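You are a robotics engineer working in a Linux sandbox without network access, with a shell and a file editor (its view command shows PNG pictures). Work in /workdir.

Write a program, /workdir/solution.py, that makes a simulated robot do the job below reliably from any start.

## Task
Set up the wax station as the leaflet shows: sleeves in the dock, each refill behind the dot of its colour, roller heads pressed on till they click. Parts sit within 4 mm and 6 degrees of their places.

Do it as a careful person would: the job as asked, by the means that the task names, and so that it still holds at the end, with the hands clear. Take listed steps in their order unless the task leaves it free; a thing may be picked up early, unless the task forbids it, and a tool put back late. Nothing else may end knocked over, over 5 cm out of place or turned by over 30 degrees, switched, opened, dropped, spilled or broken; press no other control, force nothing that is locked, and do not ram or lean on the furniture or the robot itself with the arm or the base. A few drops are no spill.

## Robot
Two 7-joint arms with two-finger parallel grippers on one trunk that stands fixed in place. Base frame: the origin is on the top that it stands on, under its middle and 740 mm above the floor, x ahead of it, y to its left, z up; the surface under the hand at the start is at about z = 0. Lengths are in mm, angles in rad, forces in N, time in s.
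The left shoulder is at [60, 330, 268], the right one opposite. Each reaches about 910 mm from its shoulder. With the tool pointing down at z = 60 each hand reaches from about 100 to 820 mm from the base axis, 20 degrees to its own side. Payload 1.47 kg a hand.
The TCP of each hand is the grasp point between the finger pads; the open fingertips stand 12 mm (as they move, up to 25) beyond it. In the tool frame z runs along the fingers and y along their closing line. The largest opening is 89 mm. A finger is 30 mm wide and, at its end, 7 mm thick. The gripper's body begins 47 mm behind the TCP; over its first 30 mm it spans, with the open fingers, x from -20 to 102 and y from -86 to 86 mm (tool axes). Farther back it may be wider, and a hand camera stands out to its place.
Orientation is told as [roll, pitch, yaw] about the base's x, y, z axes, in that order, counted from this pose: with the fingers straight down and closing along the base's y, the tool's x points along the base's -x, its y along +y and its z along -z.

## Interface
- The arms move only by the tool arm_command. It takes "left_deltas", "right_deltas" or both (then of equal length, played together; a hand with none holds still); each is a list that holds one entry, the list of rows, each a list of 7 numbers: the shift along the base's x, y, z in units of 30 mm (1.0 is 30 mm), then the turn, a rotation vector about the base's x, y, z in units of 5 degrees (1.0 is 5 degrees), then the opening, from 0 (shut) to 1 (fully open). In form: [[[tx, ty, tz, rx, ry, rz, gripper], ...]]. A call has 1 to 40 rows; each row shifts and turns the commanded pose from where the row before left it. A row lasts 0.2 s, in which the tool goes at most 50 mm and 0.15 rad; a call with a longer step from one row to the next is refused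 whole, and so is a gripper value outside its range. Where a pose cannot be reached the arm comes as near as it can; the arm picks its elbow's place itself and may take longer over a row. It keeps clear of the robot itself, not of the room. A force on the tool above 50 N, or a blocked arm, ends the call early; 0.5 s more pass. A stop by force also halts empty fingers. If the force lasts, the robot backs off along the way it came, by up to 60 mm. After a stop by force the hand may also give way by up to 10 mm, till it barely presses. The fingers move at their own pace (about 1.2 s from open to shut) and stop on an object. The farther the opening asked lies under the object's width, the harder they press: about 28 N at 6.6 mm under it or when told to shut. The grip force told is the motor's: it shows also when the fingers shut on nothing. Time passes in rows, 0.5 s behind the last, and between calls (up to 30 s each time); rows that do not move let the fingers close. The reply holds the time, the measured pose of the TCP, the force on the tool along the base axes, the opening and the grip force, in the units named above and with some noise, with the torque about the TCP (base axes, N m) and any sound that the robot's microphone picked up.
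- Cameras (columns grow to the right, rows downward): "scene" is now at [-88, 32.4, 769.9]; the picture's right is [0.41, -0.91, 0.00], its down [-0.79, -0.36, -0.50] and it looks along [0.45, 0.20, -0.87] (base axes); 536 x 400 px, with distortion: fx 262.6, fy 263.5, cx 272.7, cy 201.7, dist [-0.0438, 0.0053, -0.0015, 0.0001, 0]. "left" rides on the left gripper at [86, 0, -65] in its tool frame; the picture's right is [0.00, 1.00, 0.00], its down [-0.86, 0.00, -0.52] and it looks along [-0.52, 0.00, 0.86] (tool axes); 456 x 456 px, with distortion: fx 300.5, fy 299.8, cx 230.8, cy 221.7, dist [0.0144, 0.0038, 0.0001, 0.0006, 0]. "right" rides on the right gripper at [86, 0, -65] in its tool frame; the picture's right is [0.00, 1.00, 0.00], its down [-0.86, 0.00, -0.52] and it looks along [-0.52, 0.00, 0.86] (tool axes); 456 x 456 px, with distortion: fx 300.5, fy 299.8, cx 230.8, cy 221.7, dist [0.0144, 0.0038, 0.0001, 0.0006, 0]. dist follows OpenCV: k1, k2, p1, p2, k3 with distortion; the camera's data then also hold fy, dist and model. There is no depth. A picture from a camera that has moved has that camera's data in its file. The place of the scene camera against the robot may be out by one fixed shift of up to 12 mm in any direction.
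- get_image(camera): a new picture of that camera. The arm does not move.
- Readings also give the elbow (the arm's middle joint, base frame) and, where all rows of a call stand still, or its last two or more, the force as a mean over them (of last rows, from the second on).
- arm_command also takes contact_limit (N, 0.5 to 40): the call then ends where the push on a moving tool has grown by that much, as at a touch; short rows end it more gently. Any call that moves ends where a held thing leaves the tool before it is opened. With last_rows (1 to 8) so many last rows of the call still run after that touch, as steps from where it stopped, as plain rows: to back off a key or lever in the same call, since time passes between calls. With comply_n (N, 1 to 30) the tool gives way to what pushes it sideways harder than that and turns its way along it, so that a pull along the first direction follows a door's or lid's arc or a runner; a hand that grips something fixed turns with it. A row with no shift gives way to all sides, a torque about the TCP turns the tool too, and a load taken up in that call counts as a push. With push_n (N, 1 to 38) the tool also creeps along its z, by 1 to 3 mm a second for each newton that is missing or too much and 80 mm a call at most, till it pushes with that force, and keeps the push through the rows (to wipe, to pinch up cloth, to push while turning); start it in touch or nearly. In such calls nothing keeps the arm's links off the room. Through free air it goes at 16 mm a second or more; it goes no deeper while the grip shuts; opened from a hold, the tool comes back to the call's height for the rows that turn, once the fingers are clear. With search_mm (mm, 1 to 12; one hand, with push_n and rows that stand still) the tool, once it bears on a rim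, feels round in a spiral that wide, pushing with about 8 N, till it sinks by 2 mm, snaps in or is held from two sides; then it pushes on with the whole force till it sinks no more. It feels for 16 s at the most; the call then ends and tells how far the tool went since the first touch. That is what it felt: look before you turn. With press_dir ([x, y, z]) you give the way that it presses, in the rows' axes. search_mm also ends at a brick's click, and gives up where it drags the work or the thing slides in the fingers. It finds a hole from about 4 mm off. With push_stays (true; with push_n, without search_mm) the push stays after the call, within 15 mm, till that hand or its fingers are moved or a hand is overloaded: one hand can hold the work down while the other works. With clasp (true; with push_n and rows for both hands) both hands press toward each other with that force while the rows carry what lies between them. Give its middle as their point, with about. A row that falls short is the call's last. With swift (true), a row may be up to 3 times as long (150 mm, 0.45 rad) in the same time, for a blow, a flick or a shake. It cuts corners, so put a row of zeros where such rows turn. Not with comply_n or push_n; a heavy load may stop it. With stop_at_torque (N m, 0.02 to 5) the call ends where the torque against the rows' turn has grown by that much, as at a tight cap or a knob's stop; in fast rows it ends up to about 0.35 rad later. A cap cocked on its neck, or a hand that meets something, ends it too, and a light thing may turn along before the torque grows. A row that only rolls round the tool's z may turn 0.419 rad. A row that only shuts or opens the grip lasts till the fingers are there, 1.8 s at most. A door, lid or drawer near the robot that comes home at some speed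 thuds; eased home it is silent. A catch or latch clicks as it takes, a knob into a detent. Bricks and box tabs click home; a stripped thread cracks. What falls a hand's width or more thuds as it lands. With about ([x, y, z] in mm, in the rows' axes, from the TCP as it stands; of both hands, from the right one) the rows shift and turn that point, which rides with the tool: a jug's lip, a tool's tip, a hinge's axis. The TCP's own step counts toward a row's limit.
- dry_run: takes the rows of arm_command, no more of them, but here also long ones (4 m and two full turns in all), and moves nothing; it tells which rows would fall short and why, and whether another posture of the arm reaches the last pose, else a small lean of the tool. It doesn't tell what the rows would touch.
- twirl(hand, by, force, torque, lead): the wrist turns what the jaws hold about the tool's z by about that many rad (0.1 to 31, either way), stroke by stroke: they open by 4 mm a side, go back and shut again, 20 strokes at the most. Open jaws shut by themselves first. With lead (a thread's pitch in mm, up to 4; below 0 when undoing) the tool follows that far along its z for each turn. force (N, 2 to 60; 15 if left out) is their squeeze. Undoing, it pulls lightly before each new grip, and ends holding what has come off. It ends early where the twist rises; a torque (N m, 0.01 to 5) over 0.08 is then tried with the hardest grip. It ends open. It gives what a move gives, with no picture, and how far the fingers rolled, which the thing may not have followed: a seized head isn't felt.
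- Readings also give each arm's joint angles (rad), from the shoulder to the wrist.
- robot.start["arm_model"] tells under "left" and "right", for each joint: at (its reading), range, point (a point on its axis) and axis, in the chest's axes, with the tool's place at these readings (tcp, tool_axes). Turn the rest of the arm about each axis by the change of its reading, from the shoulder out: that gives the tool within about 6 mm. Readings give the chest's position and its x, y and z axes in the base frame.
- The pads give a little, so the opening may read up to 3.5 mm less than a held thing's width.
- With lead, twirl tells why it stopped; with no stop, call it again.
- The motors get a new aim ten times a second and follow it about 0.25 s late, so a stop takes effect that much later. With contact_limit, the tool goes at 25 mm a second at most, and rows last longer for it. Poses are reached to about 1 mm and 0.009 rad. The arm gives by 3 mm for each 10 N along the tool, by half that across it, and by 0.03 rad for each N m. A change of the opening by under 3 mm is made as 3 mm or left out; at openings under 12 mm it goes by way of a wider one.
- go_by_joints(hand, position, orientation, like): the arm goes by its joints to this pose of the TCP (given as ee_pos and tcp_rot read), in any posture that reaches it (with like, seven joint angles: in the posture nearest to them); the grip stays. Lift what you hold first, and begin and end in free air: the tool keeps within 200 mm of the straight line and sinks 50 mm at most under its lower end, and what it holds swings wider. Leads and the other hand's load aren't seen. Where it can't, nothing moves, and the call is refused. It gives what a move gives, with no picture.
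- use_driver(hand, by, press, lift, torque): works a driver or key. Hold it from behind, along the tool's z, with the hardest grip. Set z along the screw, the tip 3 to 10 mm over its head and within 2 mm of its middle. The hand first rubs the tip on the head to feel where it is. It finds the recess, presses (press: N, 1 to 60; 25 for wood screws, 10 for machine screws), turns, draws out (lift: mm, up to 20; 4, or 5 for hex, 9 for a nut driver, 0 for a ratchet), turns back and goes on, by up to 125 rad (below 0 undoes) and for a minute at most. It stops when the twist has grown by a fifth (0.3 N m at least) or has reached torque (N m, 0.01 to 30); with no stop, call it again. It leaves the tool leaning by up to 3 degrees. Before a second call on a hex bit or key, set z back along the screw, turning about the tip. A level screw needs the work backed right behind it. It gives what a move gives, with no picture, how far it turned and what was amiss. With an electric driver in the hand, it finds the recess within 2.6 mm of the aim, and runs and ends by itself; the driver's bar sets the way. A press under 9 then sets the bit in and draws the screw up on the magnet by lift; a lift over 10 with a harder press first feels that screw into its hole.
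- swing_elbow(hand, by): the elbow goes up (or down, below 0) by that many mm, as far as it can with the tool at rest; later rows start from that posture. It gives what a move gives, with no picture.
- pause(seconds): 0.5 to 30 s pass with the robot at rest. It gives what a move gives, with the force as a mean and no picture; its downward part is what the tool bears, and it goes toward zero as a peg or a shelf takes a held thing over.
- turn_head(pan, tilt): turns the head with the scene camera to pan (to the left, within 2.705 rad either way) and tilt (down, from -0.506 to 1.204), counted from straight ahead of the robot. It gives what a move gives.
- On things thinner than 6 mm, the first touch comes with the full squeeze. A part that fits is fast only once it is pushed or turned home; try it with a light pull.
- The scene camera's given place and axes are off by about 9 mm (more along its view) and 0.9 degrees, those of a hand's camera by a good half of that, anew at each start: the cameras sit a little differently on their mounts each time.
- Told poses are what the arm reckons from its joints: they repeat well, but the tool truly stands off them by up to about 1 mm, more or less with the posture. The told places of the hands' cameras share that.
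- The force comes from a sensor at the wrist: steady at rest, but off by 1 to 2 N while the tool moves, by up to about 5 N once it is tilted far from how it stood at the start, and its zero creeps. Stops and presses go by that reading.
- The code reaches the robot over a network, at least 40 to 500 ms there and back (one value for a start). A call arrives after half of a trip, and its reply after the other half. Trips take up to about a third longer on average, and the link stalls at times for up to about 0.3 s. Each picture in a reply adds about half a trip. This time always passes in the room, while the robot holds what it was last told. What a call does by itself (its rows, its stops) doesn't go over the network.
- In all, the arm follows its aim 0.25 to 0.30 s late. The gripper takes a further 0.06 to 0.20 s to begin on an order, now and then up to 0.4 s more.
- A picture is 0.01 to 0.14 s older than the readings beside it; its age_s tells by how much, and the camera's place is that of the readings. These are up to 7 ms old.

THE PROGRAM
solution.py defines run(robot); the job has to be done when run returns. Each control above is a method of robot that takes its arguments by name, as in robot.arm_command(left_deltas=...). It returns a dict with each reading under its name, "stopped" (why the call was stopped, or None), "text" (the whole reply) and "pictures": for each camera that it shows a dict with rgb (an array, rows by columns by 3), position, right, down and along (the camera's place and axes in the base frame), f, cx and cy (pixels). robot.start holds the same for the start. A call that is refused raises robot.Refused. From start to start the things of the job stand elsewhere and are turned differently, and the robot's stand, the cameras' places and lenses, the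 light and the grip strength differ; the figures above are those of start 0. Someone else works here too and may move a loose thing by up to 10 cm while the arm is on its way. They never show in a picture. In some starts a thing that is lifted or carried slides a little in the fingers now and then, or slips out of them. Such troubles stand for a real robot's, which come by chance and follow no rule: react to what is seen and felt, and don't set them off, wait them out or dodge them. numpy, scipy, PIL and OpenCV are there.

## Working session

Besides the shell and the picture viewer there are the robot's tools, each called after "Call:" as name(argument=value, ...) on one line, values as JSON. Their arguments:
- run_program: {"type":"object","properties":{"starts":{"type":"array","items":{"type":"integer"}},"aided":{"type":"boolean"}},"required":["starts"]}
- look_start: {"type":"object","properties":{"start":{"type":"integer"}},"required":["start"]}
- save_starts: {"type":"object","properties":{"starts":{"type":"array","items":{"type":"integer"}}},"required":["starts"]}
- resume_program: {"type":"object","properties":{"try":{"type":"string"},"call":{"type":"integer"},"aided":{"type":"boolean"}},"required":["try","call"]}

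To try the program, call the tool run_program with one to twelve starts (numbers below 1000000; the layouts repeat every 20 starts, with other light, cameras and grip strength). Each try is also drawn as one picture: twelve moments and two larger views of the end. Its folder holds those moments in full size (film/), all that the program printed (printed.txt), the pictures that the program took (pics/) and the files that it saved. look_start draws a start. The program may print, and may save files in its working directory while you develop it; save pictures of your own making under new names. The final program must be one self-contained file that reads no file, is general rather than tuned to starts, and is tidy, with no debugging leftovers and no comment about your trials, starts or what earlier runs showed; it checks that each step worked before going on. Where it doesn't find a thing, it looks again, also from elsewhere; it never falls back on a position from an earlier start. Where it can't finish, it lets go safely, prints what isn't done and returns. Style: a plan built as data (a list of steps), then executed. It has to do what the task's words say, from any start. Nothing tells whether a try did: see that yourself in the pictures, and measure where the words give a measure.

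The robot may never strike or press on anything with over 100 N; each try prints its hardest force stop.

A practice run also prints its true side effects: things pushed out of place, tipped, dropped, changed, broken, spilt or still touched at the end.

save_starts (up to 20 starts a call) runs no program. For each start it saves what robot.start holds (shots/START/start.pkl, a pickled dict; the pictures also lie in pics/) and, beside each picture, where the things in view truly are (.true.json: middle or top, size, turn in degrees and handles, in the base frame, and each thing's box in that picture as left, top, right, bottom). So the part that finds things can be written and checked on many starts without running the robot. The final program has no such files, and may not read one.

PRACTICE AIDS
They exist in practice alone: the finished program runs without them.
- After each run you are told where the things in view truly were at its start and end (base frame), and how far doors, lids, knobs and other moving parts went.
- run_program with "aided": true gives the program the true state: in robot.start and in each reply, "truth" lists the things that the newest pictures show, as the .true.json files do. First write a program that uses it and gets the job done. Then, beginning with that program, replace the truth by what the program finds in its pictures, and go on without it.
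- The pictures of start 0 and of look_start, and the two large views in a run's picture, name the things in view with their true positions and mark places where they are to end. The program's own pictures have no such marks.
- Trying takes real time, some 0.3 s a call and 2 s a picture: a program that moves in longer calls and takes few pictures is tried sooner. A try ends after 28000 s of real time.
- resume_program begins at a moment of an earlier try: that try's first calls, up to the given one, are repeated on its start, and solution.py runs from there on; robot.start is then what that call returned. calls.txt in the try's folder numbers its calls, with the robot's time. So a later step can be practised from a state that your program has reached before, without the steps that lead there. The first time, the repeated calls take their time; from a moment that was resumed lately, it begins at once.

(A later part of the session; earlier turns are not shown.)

```bash
cd /workdir && cat src/a_head.py src/b_shapes.py src/c_view.py
```

```text
"""Sets up the wax station: sleeves into the dock, refills behind their dots, heads clicked on.

The left arm does the work. Things are found by fitting their shapes to the edges in the pictures
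of its hand camera, whose mount is first calibrated on the dock's dots. Lengths are in mm.
"""
import contextlib
import functools
import itertools
from dataclasses import dataclass, field, replace

import cv2
import numpy as np
from scipy.optimize import least_squares
from scipy.spatial import ConvexHull
from scipy.spatial.transform import Rotation

DEG = np.pi / 180
UP = np.array([0.0, 0.0, 1.0])


# ---------------------------------------------------------------- geometry

def frame(at=(0, 0, 0), yaw=0.0, pitch=0.0, roll=0.0):
    pose = np.eye(4)
    pose[:3, :3] = Rotation.from_euler("xyz", [roll, pitch, yaw]).as_matrix()
    pose[:3, 3] = at
    return pose


def apply(pose, points):
    return np.asarray(points, float) @ pose[:3, :3].T + pose[:3, 3]


def inverse(pose):
    return np.linalg.inv(pose)


def shifted(pose, by):
    return frame(by) @ pose


def raised_to(pose, z):
    return shifted(pose, UP * (z - pose[2, 3]))


def at_least(pose, z):
    return raised_to(pose, max(pose[2, 3], z))


def backed_off(tool, way):
    return tool @ frame((0, 0, -way))


def heading(vector):
    return np.arctan2(vector[1], vector[0])


def wrap(angle, period=2 * np.pi):
    return (angle + period / 2) % period - period / 2


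def at_height(point, z):
    return np.array([point[0], point[1], z], float)


def norm(vectors):
    return np.linalg.norm(vectors, axis=-1)


def ring(length, width, radius=0.0, z=0.0, at=(0.0, 0.0)):
    """The corners of a level rectangle with rounded corners."""
    points = []
    for k, (sx, sy) in enumerate(((1, 1), (-1, 1), (-1, -1), (1, -1))):
        for a in (k + np.linspace(0, 1, 4 if radius else 1)) * np.pi / 2:
            points.append([at[0] + sx * (length / 2 - radius) + radius * np.cos(a),
                           at[1] + sy * (width / 2 - radius) + radius * np.sin(a), z])
    return np.array(points)


class Solid:
    """A convex body spanned by rings of points."""

    def __init__(self, *rings):
        points = np.unique(np.vstack(rings).round(6), axis=0)
        hull = ConvexHull(points)
        self.low, self.high = points.min(0), points.max(0)
        self.planes = np.unique(hull.equations.round(4), axis=0)
        normal = hull.equations[:, :3]
        pairs = [(a, b) for a, others in enumerate(hull.neighbors) for b in others
                 if a < b and normal[a] @ normal[b] < 0.999]
        self.edges = np.array([points[np.intersect1d(*hull.simplices[[a, b]])] for a, b in pairs])
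        self.sides = normal[np.array(pairs)]

    def outline(self, eye):
        """The silhouette and the sharp creases as seen from a point."""
        facing = np.einsum("ijk,ik->ij", self.sides, eye - self.edges[:, 0]) > 0
        sharp = np.sum(self.sides[:, 0] * self.sides[:, 1], axis=1) < 0.5
        return self.edges[(facing[:, 0] != facing[:, 1]) | (sharp & facing.any(1))]

    def hides(self, eye, points, margin):
        """Which of the points this body, grown by a margin, hides from the eye."""
        start = self.planes[:, :3] @ eye + self.planes[:, 3] - margin
        rate = (points - eye) @ self.planes[:, :3].T
        rate[np.abs(rate) < 1e-9] = 1e-9
        cut = -start / rate
        return np.where(rate < 0, cut, 0).max(1) < np.where(rate > 0, cut, 1).min(1).clip(max=1)

    def distance(self, points):
        """How far the points are outside at the least; below 0 inside."""
        return (points @ self.planes[:, :3].T + self.planes[:, 3]).max(-1)

    @functools.cache
    def samples(self):
        """Points all through the body."""
        axes = [np.linspace(a, b, 3 + int(b - a) // 12) for a, b in zip(self.low, self.high)]
        grid = np.stack(np.meshgrid(*axes), -1).reshape(-1, 3)
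        on_edges = np.linspace(self.edges[:, 0], self.edges[:, 1], 5).reshape(-1, 3)
        return np.vstack([grid[self.distance(grid) < 0.1], on_edges])


def block(length, width, bottom, top, radius=0.0, bevel=0.0, foot=0.0, at=(0.0, 0.0)):
    """An upright block with rounded corners and a bevel at its top and at its foot."""
    levels = ((foot, bottom), (0, bottom + foot), (0, top - bevel), (bevel, top))
    return Solid(*(ring(length - 2 * cut, width - 2 * cut, max(radius - cut, 0), z, at)
                   for cut, z in levels))


def print_on_faces(length, bottom, top, depth, x=0.0):
    """A rectangle on the front face and its like on the back face, each with its normal."""
    flat = ring(length, top - bottom, at=(x, (top + bottom) / 2))
    return [(flat[:, [0, 2, 1]] + [0, side * depth / 2, 0], np.array([0, side, 0]))
            for side in (-1, 1)]


# ---------------------------------------------------------------- the things
# A thing's frame: origin under its middle, x along its long side, its front towards -y.

@dataclass
class Shape:
    size: tuple
    solids: list
    marks: list = field(default_factory=list)    # outlines on faces: (points, the face's normal)
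    telltale: np.ndarray = None                  # the edges to search by, if not those on its top

    def corners(self):
        return np.unique(np.vstack([solid.edges.reshape(-1, 3) for solid in self.solids]), axis=0)

    def resting(self, turn, support=0.0):
        """Its pose when it is so turned and rests at a height, its middle over the origin."""
        middle = apply(turn, UP * self.size[2] / 2)
        return shifted(turn, -at_height(middle, apply(turn, self.corners)[:, 2].min() - support))


BAY_X, BAY_Y, DOT_Y, DOCK_TOP = (-78, 0, 78), 8, -29, 46
ROLLER = [[x, 7.5 * np.cos(a), 23 + 7.5 * np.sin(a)]
          for a in np.arange(20) * 18 * DEG for x in (-23, 23)]
NECK_BEVEL = np.array([[21.5, -8.5, 114.5], [21.5, 8.5, 114.5], [20.5, 7.5, 116], [20.5, -7.5, 116]])
SHAPES = {
    "dock": Shape((250, 92, 46), [block(250, 92, 0, DOCK_TOP, radius=16, bevel=2.5, foot=2.5)],
                  [(ring(63, 39, 8, DOCK_TOP - 2, (x, BAY_Y)), UP) for x in BAY_X]
                  + [(ring(16, 16, 8, DOCK_TOP, (x, DOT_Y)), UP) for x in BAY_X]),
    "dot": Shape((16, 16, 0), [block(16, 16, -0.1, 0, radius=8)]),
    "sleeve": Shape((62, 38, 100), [block(62, 38, 0, 100, radius=7.5, bevel=1.5, foot=3)],
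                    [(ring(50, 24, 2.5, 99), UP)]
                    + [m for x in (-13, 0, 13) for m in print_on_faces(6, 33, 84, 38, x)]),
    "refill": Shape((49, 23, 116), [block(49, 23, 0, 108, radius=4, foot=2),
                                    block(43, 17, 107, 116, bevel=1.2)],
                    [(NECK_BEVEL * [end, 1, 1], np.array([end, 0, 0])) for end in (-1, 1)]
                    + print_on_faces(38, 86, 104, 23)),
    "head": Shape((51, 25, 30), [block(51, 25, 0, 16, radius=3, foot=2), Solid(ROLLER)]
                  + [block(4, 15.5, 16, 28, at=(x, 0)) for x in (-23.5, 23.5)],
                  [(ring(44, 18, z=1), -UP)]),
    "rack": Shape((230, 150, 30), [block(230, 150, 0, 6, radius=12),
                                   block(212, 40, 6, 30, at=(0, 40))]),
    "board": Shape((250, 100, 6), [block(250, 100, 0, 6, radius=12)]),
    "leaflet": Shape((420, 193, 265), [Solid(ring(420, 193), ring(420, 1, z=265))],
                     telltale=np.array([[[x, -96, 0], [x + 6, -96, 0]] for x in range(-210, 210, 6)])),
}


@dataclass
class Handling:
    """How a kind of part is held, how it sits on the thing that takes it, and how it falls."""
    depths: tuple    # how far the fingertips reach down from its top, the best first
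    seat: float      # the height of its foot over the foot of the thing that takes it
    entry: float     # its way from the rim to the seat
    steady: float    # the tilt (degrees) from which it drops back onto its foot
    fallen: tuple    # the turns in which it lies once it has fallen over


ON_END, ON_SIDE = frame(pitch=90 * DEG), frame(roll=90 * DEG)
HANDLING = {
    "sleeve": Handling((34, 25, 17), 18, 28, 3, (ON_END, ON_SIDE)),
    "refill": Handling((25,), 12, 88, 3, (ON_END, ON_SIDE)),
    "head": Handling((27, 22), 108, 8, 31, (ON_END, frame(roll=110 * DEG), frame(roll=170 * DEG))),
}
WHITE, BEIGE = (0.01, 0.01), (0.07, 0.21)


@dataclass(eq=False)
class Thing:
    kind: str
    tint: tuple = None
    pose: np.ndarray = None      # None while it is not known
    seated: bool = False

    @property
    def shape(self):
        return SHAPES[self.kind]

    @property
    def middle(self):
        return apply(self.pose, UP * self.shape.size[2] / 2)

    @property
    def corners(self):
        return apply(self.pose, self.shape.corners)

    @property
    def top(self):
        return at_height(self.middle, self.corners[:, 2].max())

    @property
    def heading(self):
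        """The direction of one of its level sides."""
        return heading(self.pose[:, np.abs(self.pose[2, :2]).round().argmin()])

    @property
    def upright(self):
        return self.pose[2, 2] > np.cos(2 * DEG)

    @property
    def level(self):
        """Whether it rests flat on one of its faces."""
        return np.abs(self.pose[2, :3]).max() > np.cos(2 * DEG)

    def distance(self, points, above=-1.0):
        """How near the points come to those of its solids that rise above a height."""
        local = apply(inverse(self.pose), points)
        return min((solid.distance(local).min() for solid in self.shape.solids
                    if apply(self.pose, solid.edges)[..., 2].max() > above), default=np.inf)


# ---------------------------------------------------------------- the hand, in the tool's frame

TOOL_DOWN = np.diag([-1.0, 1.0, -1.0, 1.0])
OPEN = 88.8
WRIST = np.array([0, 0, -250])
CAMERA, CLEAR_SIGHT = np.array([86, 0, -65]), np.array([-0.35, 0, 0.937])
HAND_BODY = [block(124, 64, -100, -46, at=(41, 0)), block(108, 114, -260, -73, radius=30)]


def fingertip(gap):
    """How far the fingertips stand beyond the TCP: they swing on links of 55 mm."""
    return np.sqrt(55 ** 2 - (gap / 2 - 9) ** 2) - 30.5


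@functools.cache
def finger_solids(gap):
    def slab(side, thickness, z, inner=gap / 2):
        return ring(30, thickness, z=z, at=(0, side * (inner + thickness / 2)))

    tip = fingertip(gap)
    return [solid for side in (-1, 1) for solid in (
        Solid(slab(side, 7, tip), slab(side, 7, tip - 18)),
        Solid(slab(side, 12, tip - 18), slab(side, 12, tip - 39)),
        Solid(slab(side, 18, tip - 39), slab(side, 75, -47, inner=10)))]


@functools.cache
def hand_points(gap):
    return np.vstack([solid.samples() for solid in finger_solids(gap) + HAND_BODY])


def tool_pose(at, yaw, pitch=0.0):
    return frame(at, yaw, pitch) @ TOOL_DOWN


def lean(tool):
    """The angle between the fingers and straight down."""
    return np.arccos(np.clip(-tool[2, 2], -1, 1))


def tool_angles(tool):
    """Yaw, pitch and roll."""
    return Rotation.from_matrix((tool @ TOOL_DOWN)[:3, :3]).as_euler("xyz")[::-1].copy()


# ---------------------------------------------------------------- seeing

def lookup(image, pixels):
    """The image's values at pixel places, 0 outside of it."""
    flat = pixels.reshape(-1, 2).astype(np.float32)
    rows = np.resize(flat, (len(flat) // 1000 + 1, 1000, 2))
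    values = cv2.remap(image, rows, None, cv2.INTER_LINEAR).reshape(-1, *image.shape[2:])
    return values[:len(flat)].reshape(pixels.shape[:-1] + image.shape[2:])


class Camera:
    """What has been learnt about a hand camera."""

    def __init__(self):
        self.calibrated = False
        self.mount = np.eye(4)      # the correction to its told pose
        self.white = np.zeros(2)    # the tint that it gives to a white thing


class View:
    """A hand camera's picture. in_front: the fingers and what they hold, as solids with poses."""

    def __init__(self, picture, camera, in_front):
        self.picture, self.camera, self.in_front = picture, camera, in_front
        self.told = frame(picture["position"])
        self.told[:3, :3] = np.transpose([picture[k] for k in ("right", "down", "along")])
        rgb = cv2.GaussianBlur(np.asarray(picture["rgb"], np.float32), (0, 0), 0.7)
        self.rgb = rgb / max(float(np.percentile(rgb, 90)), 1)
        tone = np.log(self.rgb + 0.2)
        self.tone = tone - 0.5 * tone.mean(2, keepdims=True)

    @property
    def eye(self):
        return (self.told @ self.camera.mount)[:3, 3]

    def project(self, points):
        p = self.picture
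        q = apply(inverse(self.told @ self.camera.mount), points)
        depth = np.maximum(q[..., 2], 1)
        x, y = (q[..., 0] / depth).clip(-2, 2), (q[..., 1] / depth).clip(-2, 2)
        k1, k2, p1, p2, k3 = p.get("dist", np.zeros(5))
        r = x * x + y * y
        gain = 1 + r * (k1 + r * (k2 + r * k3))
        u = x * gain + 2 * p1 * x * y + p2 * (r + 2 * x * x)
        v = y * gain + 2 * p2 * x * y + p1 * (r + 2 * y * y)
        return np.stack([p["f"] * u + p["cx"], p.get("fy", p["f"]) * v + p["cy"]], -1)

    def sees(self, points, others=(), margin=2.0):
        """Which points are in the picture and not behind the fingers or the other things."""
        pixels = self.project(points)
        seen = ((pixels > 4) & (pixels < np.array(self.rgb.shape[1::-1]) - 5)).all(-1)
        bodies = self.in_front + [(s, t.pose) for t in others for s in t.shape.solids]
        for solid, pose in bodies:
            back = inverse(pose)
            seen[seen] = ~solid.hides(apply(back, self.eye), apply(back, points[seen]), margin)
        return seen

    def tints(self, points, others=()):
        """Red over green and yellow over blue, at those of the points that are seen."""
        pixels = self.project(points)
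        logs = np.log(lookup(self.rgb, pixels) + 0.03)[self.sees(points, others)]
        return logs @ [[1, 0.5], [-1, 0.5], [0, -1]]


def edge_pieces(shape, pose, eye):
    """The shape's edges as seen from a point, cut into short pieces: their two ends."""
    eye = apply(inverse(pose), eye)
    groups = [(solid.outline(eye), solid) for solid in shape.solids]
    for points, normal in shape.marks:
        if normal @ (eye - points[0]) > 0.2 * norm(eye - points[0]):
            groups.append((np.stack([points, np.roll(points, 1, 0)], 1), shape.solids[0]))
    spacing, pieces = 4 + shape.size[0] / 25, []
    for edges, owner in groups:
        length = norm(edges[:, 1] - edges[:, 0])
        count = np.where(length > 1.5, np.ceil(length / spacing), 0).astype(int)
        which = np.repeat(np.arange(len(edges)), count)
        place = np.arange(len(which)) - (np.cumsum(count) - count)[which]
        share = ((place[:, None] + [0, 1]) / count[which, None])[..., None]
        cut = edges[which, :1] * (1 - share) + edges[which, 1:] * share
        for solid in shape.solids:
            if solid is not owner:
                cut = cut[~solid.hides(eye, cut.mean(1), -0.1)]
        pieces.append(cut)
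    return apply(pose, np.vstack(pieces))


def find_edges(view, shape, pose, others, reach):
    """For each piece of edge: how it shifts (px) with the pose, the offsets (px) and strengths
    of the best picture edges within reach (mm) of it, its weight, and the pixels to a mm."""
    pieces = edge_pieces(shape, pose, view.eye)
    pieces = pieces[view.sees(pieces.mean(1), others)]
    middle, ends = pieces.mean(1), view.project(pieces)
    along = ends[:, 1] - ends[:, 0]
    across = along[:, ::-1] * [1, -1] / (norm(along)[:, None] + 1e-9)
    scale = view.picture["f"] / norm(middle - view.eye)
    span = np.clip(reach * scale, 3, 24)
    steps = np.arange(-1 - span.max(initial=3), 1.1 + span.max(initial=3), 0.5)
    pixels = (ends[:, None, None, 0] + along[:, None, None] * np.linspace(0.1, 0.9, 5)[:, None, None]
              + across[:, None, None] * steps[:, None])
    profile = lookup(view.tone, pixels.clip(0, np.array(view.rgb.shape[1::-1]) - 1)).mean(1)
    slope = norm(profile[:, 2:] - profile[:, :-2])
    before, here, after = slope[:, :-2], slope[:, 1:-1], slope[:, 2:]
    offset = steps[2:-2] + 0.25 * (before - after) / np.minimum(before - 2 * here + after, -1e-9)
    peak = here * ((here > before) & (here >= after) & (np.abs(offset) < span[:, None]))
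    best = np.argsort(-peak, 1)[:, :4]
    peak, offset = np.take_along_axis(peak, best, 1), np.take_along_axis(offset, best, 1)
    strength = peak ** 2 / (peak ** 2 + 0.015 ** 2) * np.sqrt(peak / (peak[:, :1] + 1e-9))
    shift = np.stack([np.sum((view.project(middle + d) - view.project(middle)) * across, 1)
                      for d in np.eye(3) * 0.1], 1) / 0.1
    change = np.hstack([shift, np.cross(middle - apply(pose, UP * shape.size[2] / 2), shift)])
    return change, offset.clip(-99, 99), strength, np.minimum(norm(along) / 6, 1), scale


def nudged(pose, shape, step):
    """The pose shifted, and turned about the thing's middle, by a step of six numbers."""
    middle = apply(pose, UP * shape.size[2] / 2)
    move = frame(middle + step[:3])
    move[:3, :3] = Rotation.from_rotvec(step[3:]).as_matrix()
    return move @ frame(-middle) @ pose


def fit(views, shape, guess, play, others=(), reach=6.0, axes=np.eye(3)):
    """The pose near the guess that fits the pictures best, and the share of edges that agree.
    play: how far it may shift (mm) along and turn (degrees) about the axes."""
    basis = np.kron(np.diag([1, DEG]), axes) * play
    pose, total = guess, np.zeros(6)
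    for wide in (reach, reach / 2, 1.5):
        found = [find_edges(view, shape, pose, others, wide) for view in views]
        change, offset, strength, weight, scale = map(np.concatenate, zip(*found))
        if weight.sum() < 5:
            return guess, 0.0
        change, step = change @ basis, np.zeros(6)
        for share in np.geomspace(0.6, 0.15, 10):
            sigma = np.maximum(share * wide * scale, 0.7)
            miss = offset - (change @ step)[:, None]
            match = strength * np.exp(-0.5 * (miss / sigma[:, None]) ** 2)
            trust = match / (match.sum(1, keepdims=True) + 0.2) * (weight / sigma ** 2)[:, None]
            step = np.linalg.solve(change.T @ (change * trust.sum(1, keepdims=True)) + np.eye(6),
                                   change.T @ (trust * offset).sum(1) - total)
        total = total + step
        pose = nudged(guess, shape, basis @ total)
    return pose, float(match.max(1) @ weight / weight.sum())
```

```bash
cd /workdir && cat src/d_search.py src/e_arm.py
```

```text
class TopMap:
    """Pictures laid flat on level planes over an area, leaving out the things already known."""
    DIRECTIONS = 12

    def __init__(self, views, area, known, cell):
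        self.views, self.known, self.cell, self.levels = views, known, cell, {}
        axes = [np.arange(low, high, cell) for low, high in zip(*area)]
        self.grid = np.stack(np.meshgrid(*axes, [0.0], indexing="ij"), -1)[:, :, 0]

    def edges(self, z):
        """For each direction, a map of how well the edges at this height agree with it."""
        if z not in self.levels:
            total = count = 0
            points = self.grid + UP * z
            for view in self.views:
                flat = lookup(view.tone, view.project(points))
                seen = view.sees(points[1::3, 1::3], self.known).astype(np.float32)
                seen = cv2.resize(seen, flat.shape[1::-1]) > 0.99
                slope = np.gradient(flat, axis=0) + 1j * np.gradient(flat, axis=1)
                total = total + seen * (slope ** 2).sum(2) / (norm(slope) ** 2 + 0.03 ** 2)
                count = count + seen
            turns = np.exp(-2j * np.pi * np.arange(self.DIRECTIONS) / self.DIRECTIONS)
            maps = [(-total * turn / (count + 0.5)).real.astype(np.float32) for turn in turns]
            self.levels[z] = [cv2.GaussianBlur(m, (0, 0), 0.6) - cv2.blur(m, (15, 15)) / 2 for m in maps]
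        return self.levels[z]

    def candidates(self, shape, rest, count):
        """The likeliest poses of a shape that rests in the given way."""
        pieces = edge_pieces(shape, rest, UP * 1e5) if shape.telltale is None else shape.telltale
        middle, along = pieces.mean(1), pieces[:, 1] - pieces[:, 0]
        top = round(middle[:, 2].max())
        levels = top + np.round((middle[:, 2] - top) / 7) * 7
        yaws = np.arange(0, 360, 6 if shape.size[0] < 100 else 3) * DEG
        rows, columns = self.grid.shape[:2]
        half = int(norm(middle[:, :2]).max() / self.cell) + 2
        votes = np.zeros((len(yaws), rows + 2 * half, columns + 2 * half), np.float32)
        for vote, yaw in zip(votes, yaws):
            cells = half - np.round(apply(frame(yaw=yaw), middle)[:, :2] / self.cell).astype(int)
            ways = np.round((heading(along.T) + yaw) / np.pi * self.DIRECTIONS).astype(int)
            for (i, j), way, z, length in zip(cells, ways % self.DIRECTIONS, levels, norm(along).tolist()):
                vote[i:i + rows, j:j + columns] += length * self.edges(z)[way]
        votes = votes[:, half:-half, half:-half].copy()
        for _ in range(count):
            k, i, j = np.unravel_index(votes.argmax(), votes.shape)
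            yield frame(self.grid[i, j], yaws[k]) @ rest
            alike = np.abs(wrap(yaws - yaws[k], np.pi)) < 20 * DEG
            votes[alike, max(i - 4, 0):i + 5, max(j - 4, 0):j + 5] = -np.inf


# ---------------------------------------------------------------- moving

CRUISE = 215    # from this height of the TCP on, the empty hand clears all the parts


class Setback(Exception):
    """Something was not as expected; the step starts over with a fresh look."""


class Arm:
    def __init__(self, robot, side):
        self.robot, self.side, self.reply = robot, side, robot.start
        self.mirror = 1 if side == "left" else -1
        self.shoulder = np.array([60, 330 * self.mirror, 268])
        self.first_posture = self.read("joint angles")
        self.wrist_zero = tool_angles(self.tool)[0] - self.bearing(self.tool) - self.mirror * self.first_posture[6]
        self.camera = Camera()
        self.aim = self.coordinates(self.tool)    # where the motors are believed to aim
        self.opening = OPEN
        self.knocked = False
        self.held = None                          # the thing in the fingers
        self.hold = np.eye(4)                     # its pose in the tool's frame
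        self.width = 0.0                          # the gap of the fingers on it

    def read(self, name):
        return np.array(self.reply[f"{self.side}_{name}"], float)

    @property
    def at(self):
        return self.read("ee_pos")

    @property
    def tool(self):
        return frame(self.at, *self.read("tcp_rot")[::-1]) @ TOOL_DOWN

    @property
    def gap(self):
        return float(self.read("finger_gap"))

    @property
    def push(self):
        return self.read("wrist_force")[2]

    @property
    def clicked(self):
        heard = [line for line in self.reply["text"].splitlines() if "heard" in line]
        return any("snap" in line or "click" in line for line in heard)

    def bearing(self, tool):
        """The direction from the shoulder to the wrist."""
        return heading(apply(tool, WRIST) - self.shoulder)

    def wrist_turn(self, tool):
        """How far the wrist is turned from the middle of its range in this pose."""
        return wrap(tool_angles(tool)[0] - self.bearing(tool) - self.wrist_zero)

    def at_ease(self, tool):
        """Whether the arm can hold the hand like this without folding up or bending its wrist over."""
        wrist = apply(tool, WRIST)
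        away = at_height(wrist - self.shoulder, 0)
        may_lean = norm(away) > 280 and wrist[0] > 130 and away @ tool[:3, 2] < 0.15 * norm(away)
        return abs(self.wrist_turn(tool)) < 135 * DEG and (may_lean or lean(tool) < 17 * DEG)

    def coordinates(self, tool):
        """Place, yaw, pitch and roll, the yaw counted so that the wrist stays in its range."""
        yaw = self.bearing(tool) + self.wrist_zero + self.wrist_turn(tool)
        return np.r_[tool[:3, 3], yaw, tool_angles(tool)[1:]]

    def row(self, shift=(0, 0, 0), turn=(0, 0, 0)):
        return np.r_[np.divide(shift, 30), np.divide(turn, 5 * DEG), self.opening / OPEN].tolist()

    def rows(self, goals, pace, swing=0.13):
        """The rows that lead through the poses, each of at most pace mm and swing rad."""
        rows, stops = [], [self.aim] + [self.coordinates(goal) for goal in goals]
        for start, end in zip(stops, stops[1:]):
            count = int(0.9999 + max(norm((end - start)[:3]) / pace, norm((end - start)[3:]) / swing))
            path = [frame(p[:3], *p[3:]) for p in np.linspace(start, end, count + 1)]
            for a, b in zip(path, path[1:]):
                turn = Rotation.from_matrix(b[:3, :3] @ a[:3, :3].T).as_rotvec()
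                rows.append(self.row((b - a)[:3, 3], turn))
        return rows

    def eased(self, tool, nearest=190):
        """The pose, shifted level till the arm is neither folded up nor stretched out in it."""
        hand, wrist = at_height(tool[:3, 3] - self.shoulder, 0), apply(tool, WRIST) - self.shoulder
        farthest = np.sqrt(max(632 ** 2 - wrist[2] ** 2, 0)) + 72
        return shifted(tool, hand * max(nearest / norm(hand) - 1, 0)
                       + at_height(wrist, 0) * min(farthest / norm(wrist[:2]) - 1, 0))

    def across(self, goal, height):
        """Poses at a height or over it that lead round the shoulder to above a goal."""
        start, end = (self.coordinates(at_least(pose, height)) for pose in (self.tool, goal))
        count = 3 + int(max(norm((end - start)[:3]) / 150, norm((end - start)[3:]) / 0.7))
        return [self.eased(frame(p[:3], *p[3:]) @ TOOL_DOWN) for p in np.linspace(start, end, count)]

    def route(self, goal, height):
        """The poses on the way up, across and down to a goal."""
        return [at_least(self.tool, CRUISE), *self.across(goal, height), at_least(goal, CRUISE), goal]

    def reaches(self, tool):
        """Whether the arm could come to this pose along the fingers, and rise again, with some to spare."""
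        nearer = shifted(tool, (-10, 0, 0))
        poses = self.route(backed_off(tool, 48), 260) + [tool, nearer, at_least(nearer, CRUISE)]
        rows = self.rows(poses, 300, 0.7)[:40]
        return "fall short" not in self.robot.dry_run(**{f"{self.side}_deltas": [rows]})["text"]

    def heed(self, reply):
        """Takes in the robot's reply to a move; tells whether the move ran to its end."""
        self.reply = reply
        self.aim = self.coordinates(self.tool)
        trace(self)  # DEV
        if self.held:
            self.held.pose = self.tool @ self.hold
            if "left the tool" in reply["text"] or self.gap < self.width - 4:
                self.held = None
                raise Setback("it slipped out of the fingers")
        return not reply["stopped"]

    def play(self, rows, **options):
        """Runs the rows; tells whether they ran to their end."""
        calls = [{f"{self.side}_deltas": [rows[first:first + 40]]} for first in range(0, len(rows), 40)]
        return all(self.heed(self.robot.arm_command(**deltas, **options)) for deltas in calls)

    def move(self, *goals, pace=40.0):
        """Moves through free air, only slowly once it has knocked on something; tells whether it
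        got there."""
        caution = {"contact_limit": 12} if self.knocked else {}
        if not self.play(self.rows(goals, pace) + [self.row()], **caution):
            self.knocked = True
            raise Setback("the arm was stopped on its way")
        miss = self.aim - self.coordinates(goals[-1])
        arrived = norm(miss[:3]) < 5 and norm(wrap(miss[3:])) < 3 * DEG
        if arrived and norm(miss) < 2:    # that little is mostly play in the joints
            self.aim -= 0.6 * miss
        return arrived

    def move_exactly(self, goal, pace=10.0):
        for _ in range(3):
            self.move(goal, pace=pace)
            if norm((self.at - goal[:3, 3])[:2]) < 0.8:
                break
        if norm(self.at - goal[:3, 3]) > 3:
            raise Setback("the arm does not reach there")

    def feel(self, goal, limit, pace=5.0):
        """Moves slowly till a touch of that many N; tells how far the goal is still away."""
        self.play(self.rows([goal], pace), contact_limit=limit)
        return norm(goal[:3, 3] - self.at)

    def grip(self, opening):
        self.opening = min(opening, OPEN)
        self.play([self.row()])

    def move_with_elbow_up(self, goal):
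        arrived = self.move(goal)
        if self.read("elbow")[2] < 470:
            self.heed(self.robot.swing_elbow(hand=self.side, by=300))
        return arrived

    def travel(self, goal, height):
        """Goes up, across and down, higher up if that way is out of reach; tells whether it got there."""
        leaning = max(lean(self.tool), lean(goal)) > 29 * DEG    # then the elbow tends to drop
        for more in (0, 70):
            route = self.route(goal, height + more)
            if all(map(self.move_with_elbow_up, route)) if leaning else self.move(*route):
                return True
        return False

    def unwind(self):
        """Brings the arm back to its first posture if its joints have wound away from it."""
        turned = np.abs(self.read("joint angles"))
        if max(turned[0], turned[2]) > 2.3 or turned[4] > 1.7:
            place = [260, 130 * self.mirror, 360]
            self.travel(tool_pose(place, tool_angles(self.tool)[0]), 320)
            note("  UNWIND", self.at, self.read("joint angles"))  # DEV
            if self.at[2] > 330:
                with contextlib.suppress(self.robot.Refused):
                    self.heed(self.robot.go_by_joints(hand=self.side, position=place, like=list(self.first_posture),
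                                                      orientation=[0, 0, 90 * self.mirror * DEG]))

    def park(self):
        """Takes the hand out of the other arm's way."""
        place = np.array([260, 560 * self.mirror, 340])
        self.travel(tool_pose(place, 120 * self.mirror * DEG), height=340)
        if norm(self.at - place) > 40:
            raise Setback(f"the {self.side} arm does not get out of the way")


def viewpoint(target, distance, yaw, pitch):
    """The tool's pose for a look at a point past the fingers, at least from that distance."""
    tool = tool_pose(target, yaw, pitch)
    sight, camera = tool[:3, :3] @ CLEAR_SIGHT, tool[:3, :3] @ CAMERA
    distance = max(distance, (target[2] - camera[2] - CRUISE) / sight[2])
    return shifted(tool, -distance * sight - camera)
```

```bash
cd /workdir && cat src/f_scene.py
```

```text
# ---------------------------------------------------------------- knowing where things are

WORK_AREA = ((0, -520), (720, 800))
# Rows of looks across the table: the x looked at, the distance, the hand's yaw and pitch (degrees).
SWEEPS = ((310, 430, 90, 25), (200, 380, 70, 15), (430, 420, 110, 15))
SWEEP_Y = (-250, -60, 130, 320, 510)
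# Looks at the dock for a camera's mount: the point looked at (x, y from the dock), distance, yaw, pitch.
MOUNT_LOOKS = ((-20, 0, 260, 160, 0), (-20, 0, 260, 110, 28), (-110, -20, 250, 90, 0), (0, 70, 250, 90, 0),
               (0, -50, 320, 90, 0), (-20, 0, 250, 55, -10), (-20, 0, 300, 15, 20), (-20, 0, 250, 5, 0))
FOUND, STILL_THERE = 0.45, 0.4    # the shares of agreeing edges from which a thing counts as such


class Scene:
    """The things on the table, as the arm's hand camera finds them."""

    def __init__(self, arm):
        self.arm = arm           # the arm at work
        self.dock = Thing("dock")
        self.furniture = [Thing("rack"), Thing("board"), Thing("leaflet")]
        self.parts = []
        self.dots = []           # the tint of each bay's dot, counted from white
        self.close_looks = []    # pictures of a place where a part turned out not to be
        self.in_vain = []        # poses of the tool in which it failed to get a part
        self.used = []           # poses of the tool in which it has set a part down

    @property
    def loose(self):
        return [part for part in self.parts if not part.seated and part is not self.arm.held]

    def others(self, thing=None):
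        return [t for t in [self.dock] + self.furniture + self.parts
                if t.pose is not None and t is not thing and t is not self.arm.held]

    def picture(self, past_held=True):
        arm = self.arm
        in_front = [(solid, arm.tool) for solid in finger_solids(round(arm.gap))]
        if arm.held and past_held:
            in_front += [(solid, shifted(arm.held.pose, -UP * slide))
                         for solid in arm.held.shape.solids for slide in (0, 10)]
        return View(arm.robot.get_image(camera=arm.side)["pictures"][arm.side], arm.camera, in_front)

    def safe_height(self, goal):
        """The TCP's height at which the hand and what it holds clear the things on the way to a goal."""
        arm = self.arm
        body = hand_points(round(arm.gap))
        hang = [tool[2, 3] - apply(tool, hand_points(0))[:, 2].min() for tool in (arm.tool, goal)]
        if arm.held:
            body = np.vstack([body, apply(arm.hold, arm.held.shape.corners)])
            hang.append(norm(arm.held.corners - arm.at).max() + 5)
        tallest = max([DOCK_TOP] + [t.top[2] for t in self.others() if t in self.parts])
        height = max(CRUISE, tallest + 22 + max(hang))
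        while any(self.crowds(apply(tool, body)) for tool in arm.across(goal, height)):
            height += 10
        return height

    def crowds(self, points):
        """Whether the points come close to anything tall."""
        return any(t.distance(points, above=150) < 20 for t in self.others())

    def arrives(self, goal):
        """Takes the hand there over all the things, feeling its way down while a part is lost;
        tells whether it got there."""
        arm, height = self.arm, self.safe_height(goal)
        if goal[2, 3] > height - 10 or all(part.pose is not None for part in self.parts):
            return arm.travel(goal, height)
        return arm.travel(at_least(goal, CRUISE), height) and arm.feel(goal, 6) < 5

    def travel(self, goal):
        if not self.arrives(goal):
            raise Setback("the hand did not get there")

    def look(self, tool):
        """A picture from this pose over the things, or from as near it as the hand gets."""
        tool = self.arm.eased(tool, nearest=145)
        while self.crowds(apply(tool, hand_points(OPEN))):
            tool = shifted(tool, UP * 10)
        self.arm.travel(tool, self.safe_height(tool))
        return self.picture()

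    def measure(self, thing, views, play=(5, 5, 0, 0, 0, 5), reach=6.0, guess=None):
        """Fits a thing to the pictures, starting where it is believed to be: pose and score."""
        guess = thing.pose if guess is None else guess
        near = [t for t in self.others(thing) if t.distance(guess[None, :3, 3], above=10) < 150]
        return fit(views, thing.shape, guess, play, near, reach)

    def colour_match(self, thing, pose, views):
        """From 0 to 1: how well the best of the pictures shows the thing's colour at a pose."""
        roller = thing.kind == "head" and pose[2, 2] > -0.7 and abs(pose[2, 0]) < 0.7
        solid, wanted = thing.shape.solids[int(roller)], BEIGE if roller else thing.tint
        middle = apply(pose, (solid.low + solid.high) / 2)
        points = edge_pieces(Shape(thing.shape.size, [solid]), pose, middle + UP * 1e5).mean(1)
        points += (middle - points) * [1, 1, 0] * (0.1 if thing.kind == "sleeve" else 0.5)
        strength, best = norm(np.array(wanted)), 0.0
        for view in views:
            tints = view.tints(points, self.others(thing))
            if len(tints) > len(points) / 3:
                tint = np.median(tints, 0) - view.camera.white
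                if strength > 0.3:
                    tint *= min(1, strength / (norm(tint) + 1e-6))
                best = max(best, np.exp(-(norm(tint - wanted) / max(0.17, 0.5 * strength)) ** 3))
        return best

    def survey(self):
        """Finds the dock and all that is loose; looks from more places while a thing is missing."""
        views, self.close_looks = self.close_looks, []
        if not self.arm.held:
            self.arm.opening = OPEN
        for x, distance, yaw, pitch in SWEEPS:
            for y in sorted(SWEEP_Y, reverse=bool(self.arm.at[1] > 130)):
                views.append(self.look(viewpoint((x, y, 0), distance, yaw * DEG, pitch * DEG)))
            for thing in self.loose + self.furniture:
                thing.pose = None
            if not self.find_dock(views):
                continue
            for thing in self.furniture:
                thing.pose = self.find_large(thing, views, self.others())
            if any(self.find_parts(self.loose, views, supports) for supports in ((4,), (18, 32, 46))):
                return

    def find_large(self, thing, views, known):
        wide = thing.kind == "leaflet"
        fits = [fit(views, thing.shape, guess @ frame(yaw=turn), (20, 20, 0, 0, 0, 6), known,
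                    reach=20 if wide else 8)
                for guess in TopMap(views, WORK_AREA, known, 4).candidates(thing.shape, frame(), 8 if wide else 3)
                for turn in (0, np.pi)]
        pose, score = max(fits, key=lambda found: found[1])
        note("large", thing.kind, pose, [round(f[1], 2) for f in fits])  # DEV
        return pose if score > 0.27 else None

    def find_dock(self, views):
        """Tells whether the dock's place is known. The first time, its dots tell what parts to seek."""
        dock = self.dock
        if self.parts and self.measure(dock, views, (1, 1, 0, 0, 0, 1), reach=3)[1] > STILL_THERE:
            return True
        pose = self.find_large(dock, views, [])
        if pose is None:
            return False
        for part in self.parts:
            if part.seated:
                part.pose = pose @ inverse(dock.pose) @ part.pose
        dock.pose = pose
        if not self.parts:
            views = self.calibrate(views)
            for x in BAY_X if self.arm.camera.calibrated else ():
                seen = self.tints_on_dock(views, x) - self.arm.camera.white
                self.dots.append(tuple(np.median(seen[norm(seen) >= np.median(norm(seen))], 0)))
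                self.parts += [Thing("sleeve", WHITE), Thing("refill", self.dots[-1]), Thing("head", WHITE)]
            note("dots", np.array(self.dots).ravel())  # DEV
        return bool(self.parts)

    def tints_on_dock(self, views, *places):
        """The tints seen at these places along the row of dots."""
        points = apply(self.dock.pose, np.vstack([ring(6, 6, 3, DOCK_TOP, (x, DOT_Y)) for x in places]))
        return np.vstack([view.tints(points, self.others(self.dock)) for view in views])

    def calibrate(self, views):
        """Looks at the dock from all round to learn the camera's mount and its white; gives the
        pictures."""
        arm = self.arm
        views = views + [self.look(viewpoint(self.dock.top + [x, y * arm.mirror, 0], distance,
                                             yaw * arm.mirror * DEG, pitch * DEG))
                         for x, y, distance, yaw, pitch in MOUNT_LOOKS]
        arm.camera.calibrated = all(self.adjust_mount(views, reach) for reach in (16, 8, 4))
        if arm.camera.calibrated:
            arm.camera.white = np.median(self.tints_on_dock(views, -39, 39), 0)
        return views

    def adjust_mount(self, views, reach):
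        """Adjusts the mount and the dock's pose till the dots agree in all the pictures."""
        dock, others, sightings = self.dock, self.others(self.dock), []
        for view in views:
            pose, score = fit([view], dock.shape, dock.pose, (reach, reach, reach / 2, 0, 0, 3), others, reach)
            for spot in [(x, DOT_Y, DOCK_TOP) for x in BAY_X if score > FOUND]:
                dot, sure = fit([view], SHAPES["dot"], pose @ frame(spot), (2, 2, 0, 0, 0, 0), reach=3)
                if sure > 0.7 and view.sees(apply(dot, ring(18, 18)), others).all():
                    sightings.append((view, spot, view.project(dot[:3, 3])))

        def misses(q):
            self.arm.camera.mount[:] = frame(q[:3], *q[3:6] * DEG)
            pose = dock.pose @ frame((q[6], q[7], 0), q[8] * DEG)
            errors = [view.project(apply(pose, spot)) - pixel for view, spot, pixel in sightings]
            return np.r_[np.ravel(errors), q / 30]

        best = least_squares(misses, np.zeros(9), loss="soft_l1", f_scale=0.3, x_scale="jac").x
        note("calib", len(sightings), np.sqrt(np.mean(misses(best) ** 2)), best)  # DEV
        if np.median(np.abs(misses(best))) > 1 or len(sightings) < 8:
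            self.arm.camera.mount[:] = np.eye(4)
            return False
        dock.pose = dock.pose @ frame((best[6], best[7], 0), best[8] * DEG)
        return True

    def appraise(self, part, guess, views):
        """Fits a part near a guess: how well it agrees in edges, colour and room, and the pose."""
        shape, others = part.shape, self.others(part)
        body = apply(guess, shape.solids[0].samples())
        if any(t.distance(body) < -6 for t in others if (part.kind, t.kind) != ("refill", "rack")):
            return 0.0, guess
        middle = body.mean(0, keepdims=True)
        views = sorted((v for v in views if v.sees(middle)[0]), key=lambda v: norm(v.eye - middle[0]))[:4]
        if not views:
            return 0.0, guess
        fallen = guess[2, 2] < 0.9
        tilt = 5 if fallen and part.kind == "head" else 0
        pose, score = self.measure(part, views, (6, 6, 3, tilt, tilt, 6), guess=guess)
        in_sight = max(view.sees(body, others).mean() for view in views)
        score *= self.colour_match(part, pose, views) * min(1, in_sight / 0.5)
        return score * (0.9 if fallen else 1), pose

    def find_parts(self, parts, views, supports, area=WORK_AREA):
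        """Gives each missing part the best place that is left; tells whether none is missing."""
        missing = [part for part in parts if part.pose is None]
        top_map = TopMap(views, area, [t for t in self.others() if t.kind not in ("rack", "board")], 2)
        offers = []
        rests = [(kind, turn) for kind in HANDLING for turn in (frame(), *HANDLING[kind].fallen)]
        for (kind, turn), support in itertools.product(rests, supports):
            wanted, shape = [part for part in missing if part.kind == kind], SHAPES[kind]
            flips = (0,) if turn[2, 2] > 0.9 else (0, np.pi)
            count = (6 + 2 * len(wanted)) // len(flips)
            for guess in top_map.candidates(shape, shape.resting(turn, support), count) if wanted else ():
                offers += [(*self.appraise(part, nudged(guess, shape, np.r_[0, 0, 0, UP * flip]), views), part)
                           for part in {part.tint: part for part in wanted}.values() for flip in flips]
        while offers := sorted((o for o in offers if o[0] > FOUND), key=lambda offer: offer[0]):
            before, guess, like = offers.pop()
            part = next((p for p in missing if (p.kind, p.tint) == (like.kind, like.tint)), None)
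            if part:
                score, pose = self.appraise(part, guess, views)
                if score < before - 0.05:
                    offers.append((score, pose, part))
                else:
                    part.pose = pose
                    missing.remove(part)
                    note("found", part.kind, pose, score)  # DEV
        return not missing

    def inspect(self, part):
        """Measures a loose part from near by, searching round it if need be; gives the pictures."""
        arm, top, foot = self.arm, part.top, part.corners[:, 2].min()
        arm.opening = OPEN
        slanting = part.heading + np.arange(1, 8, 2) * 45 * DEG
        tools = sorted((viewpoint(top, 190, yaw, 15 * DEG) for yaw in slanting),
                       key=lambda tool: abs(arm.wrist_turn(tool)))
        views = [self.look(viewpoint(top, 190, tool_angles(tools[1])[0], -5 * DEG)), self.look(tools[0])]
        for end in (1, -1) if part.pose[2, 2] < 0.5 else ():    # a lying part's top shows from its ends
            tools = [viewpoint(top, 210, heading(end * part.pose[:, 2]) + yaw * DEG, -15 * DEG) for yaw in (-30, 30)]
            views.append(self.look(min(tools, key=lambda tool: abs(arm.wrist_turn(tool)))))
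        score, pose = self.appraise(part, part.pose, views)
        note("  near", part.kind, pose, score)  # DEV
        part.pose = pose if part.upright and score > FOUND + 0.1 else None
        if not self.find_parts([part], views, {4, max(4, round(foot / 14) * 14)}, (top[:2] - 110, top[:2] + 110)):
            self.close_looks = views
            raise Setback(f"the {part.kind} is not where it was seen")
        self.find_lean(part, views)
        return views

    def find_lean(self, part, views):
        """Takes the part to be leaning if that agrees clearly better with the pictures."""
        pivot = frame(part.top, part.heading)
        guesses = [pivot @ frame(**{axis: lean * DEG}) @ inverse(pivot) @ part.pose
                   for axis in ("pitch", "roll") for lean in range(-25, 26, 5)]
        pose, score = max((self.measure(part, views, (6, 6, 4, 5, 5, 5), guess=guess) for guess in guesses),
                          key=lambda found: found[1])
        note("  lean", part.kind, pose, np.arccos(pose[2, 2]) / DEG, score - self.measure(part, views)[1])  # DEV
        if score > self.measure(part, views)[1] + 0.06:
            part.pose = pose

    def find_at(self, part, seat):
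        """The pose of a part in or just over its seat, seen from the front and from above; else None."""
        self.arm.move(at_least(self.arm.tool, CRUISE))
        self.arm.opening = OPEN
        for turn in (90, 130):
            over = tool_pose(at_height(seat[:3, 3], CRUISE + 10), self.dock.heading + turn * DEG)
            views = [self.look(over @ frame((back, 0, 0))) for back in (-45, 35)]
            pose, score = max((self.measure(part, views, (3, 3, 3, 0, 0, 3), 4, shifted(seat, UP * lift))
                               for lift in (0, 3, 6, 9)), key=lambda found: found[1])
            note("  CHECK", part.kind, pose, (pose - seat)[:3, 3], score, self.colour_match(part, pose, views))  # DEV
            if score > FOUND and (part.kind != "refill" or self.colour_match(part, pose, views) > 0.3):
                return pose
        return None

    def measure_slide(self):
        """Looks how far the held part has slid up or down between the fingers."""
        arm, part, view = self.arm, self.arm.held, self.picture(past_held=False)
        pose, score = max((fit([view], part.shape, shifted(part.pose, -UP * slide), (0.5, 0.5, 2, 0, 0, 0.5),
                               reach=3, axes=arm.tool[:3, :3]) for slide in range(-12, 19, 3)),
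                          key=lambda found: found[1])
        note("  slide", (pose - part.pose)[:3, 3], score, part.kind, raised_to(part.pose, pose[2, 3]))  # DEV
        if score > STILL_THERE:
            part.pose = raised_to(part.pose, pose[2, 3])
            arm.hold = inverse(arm.tool) @ part.pose
```

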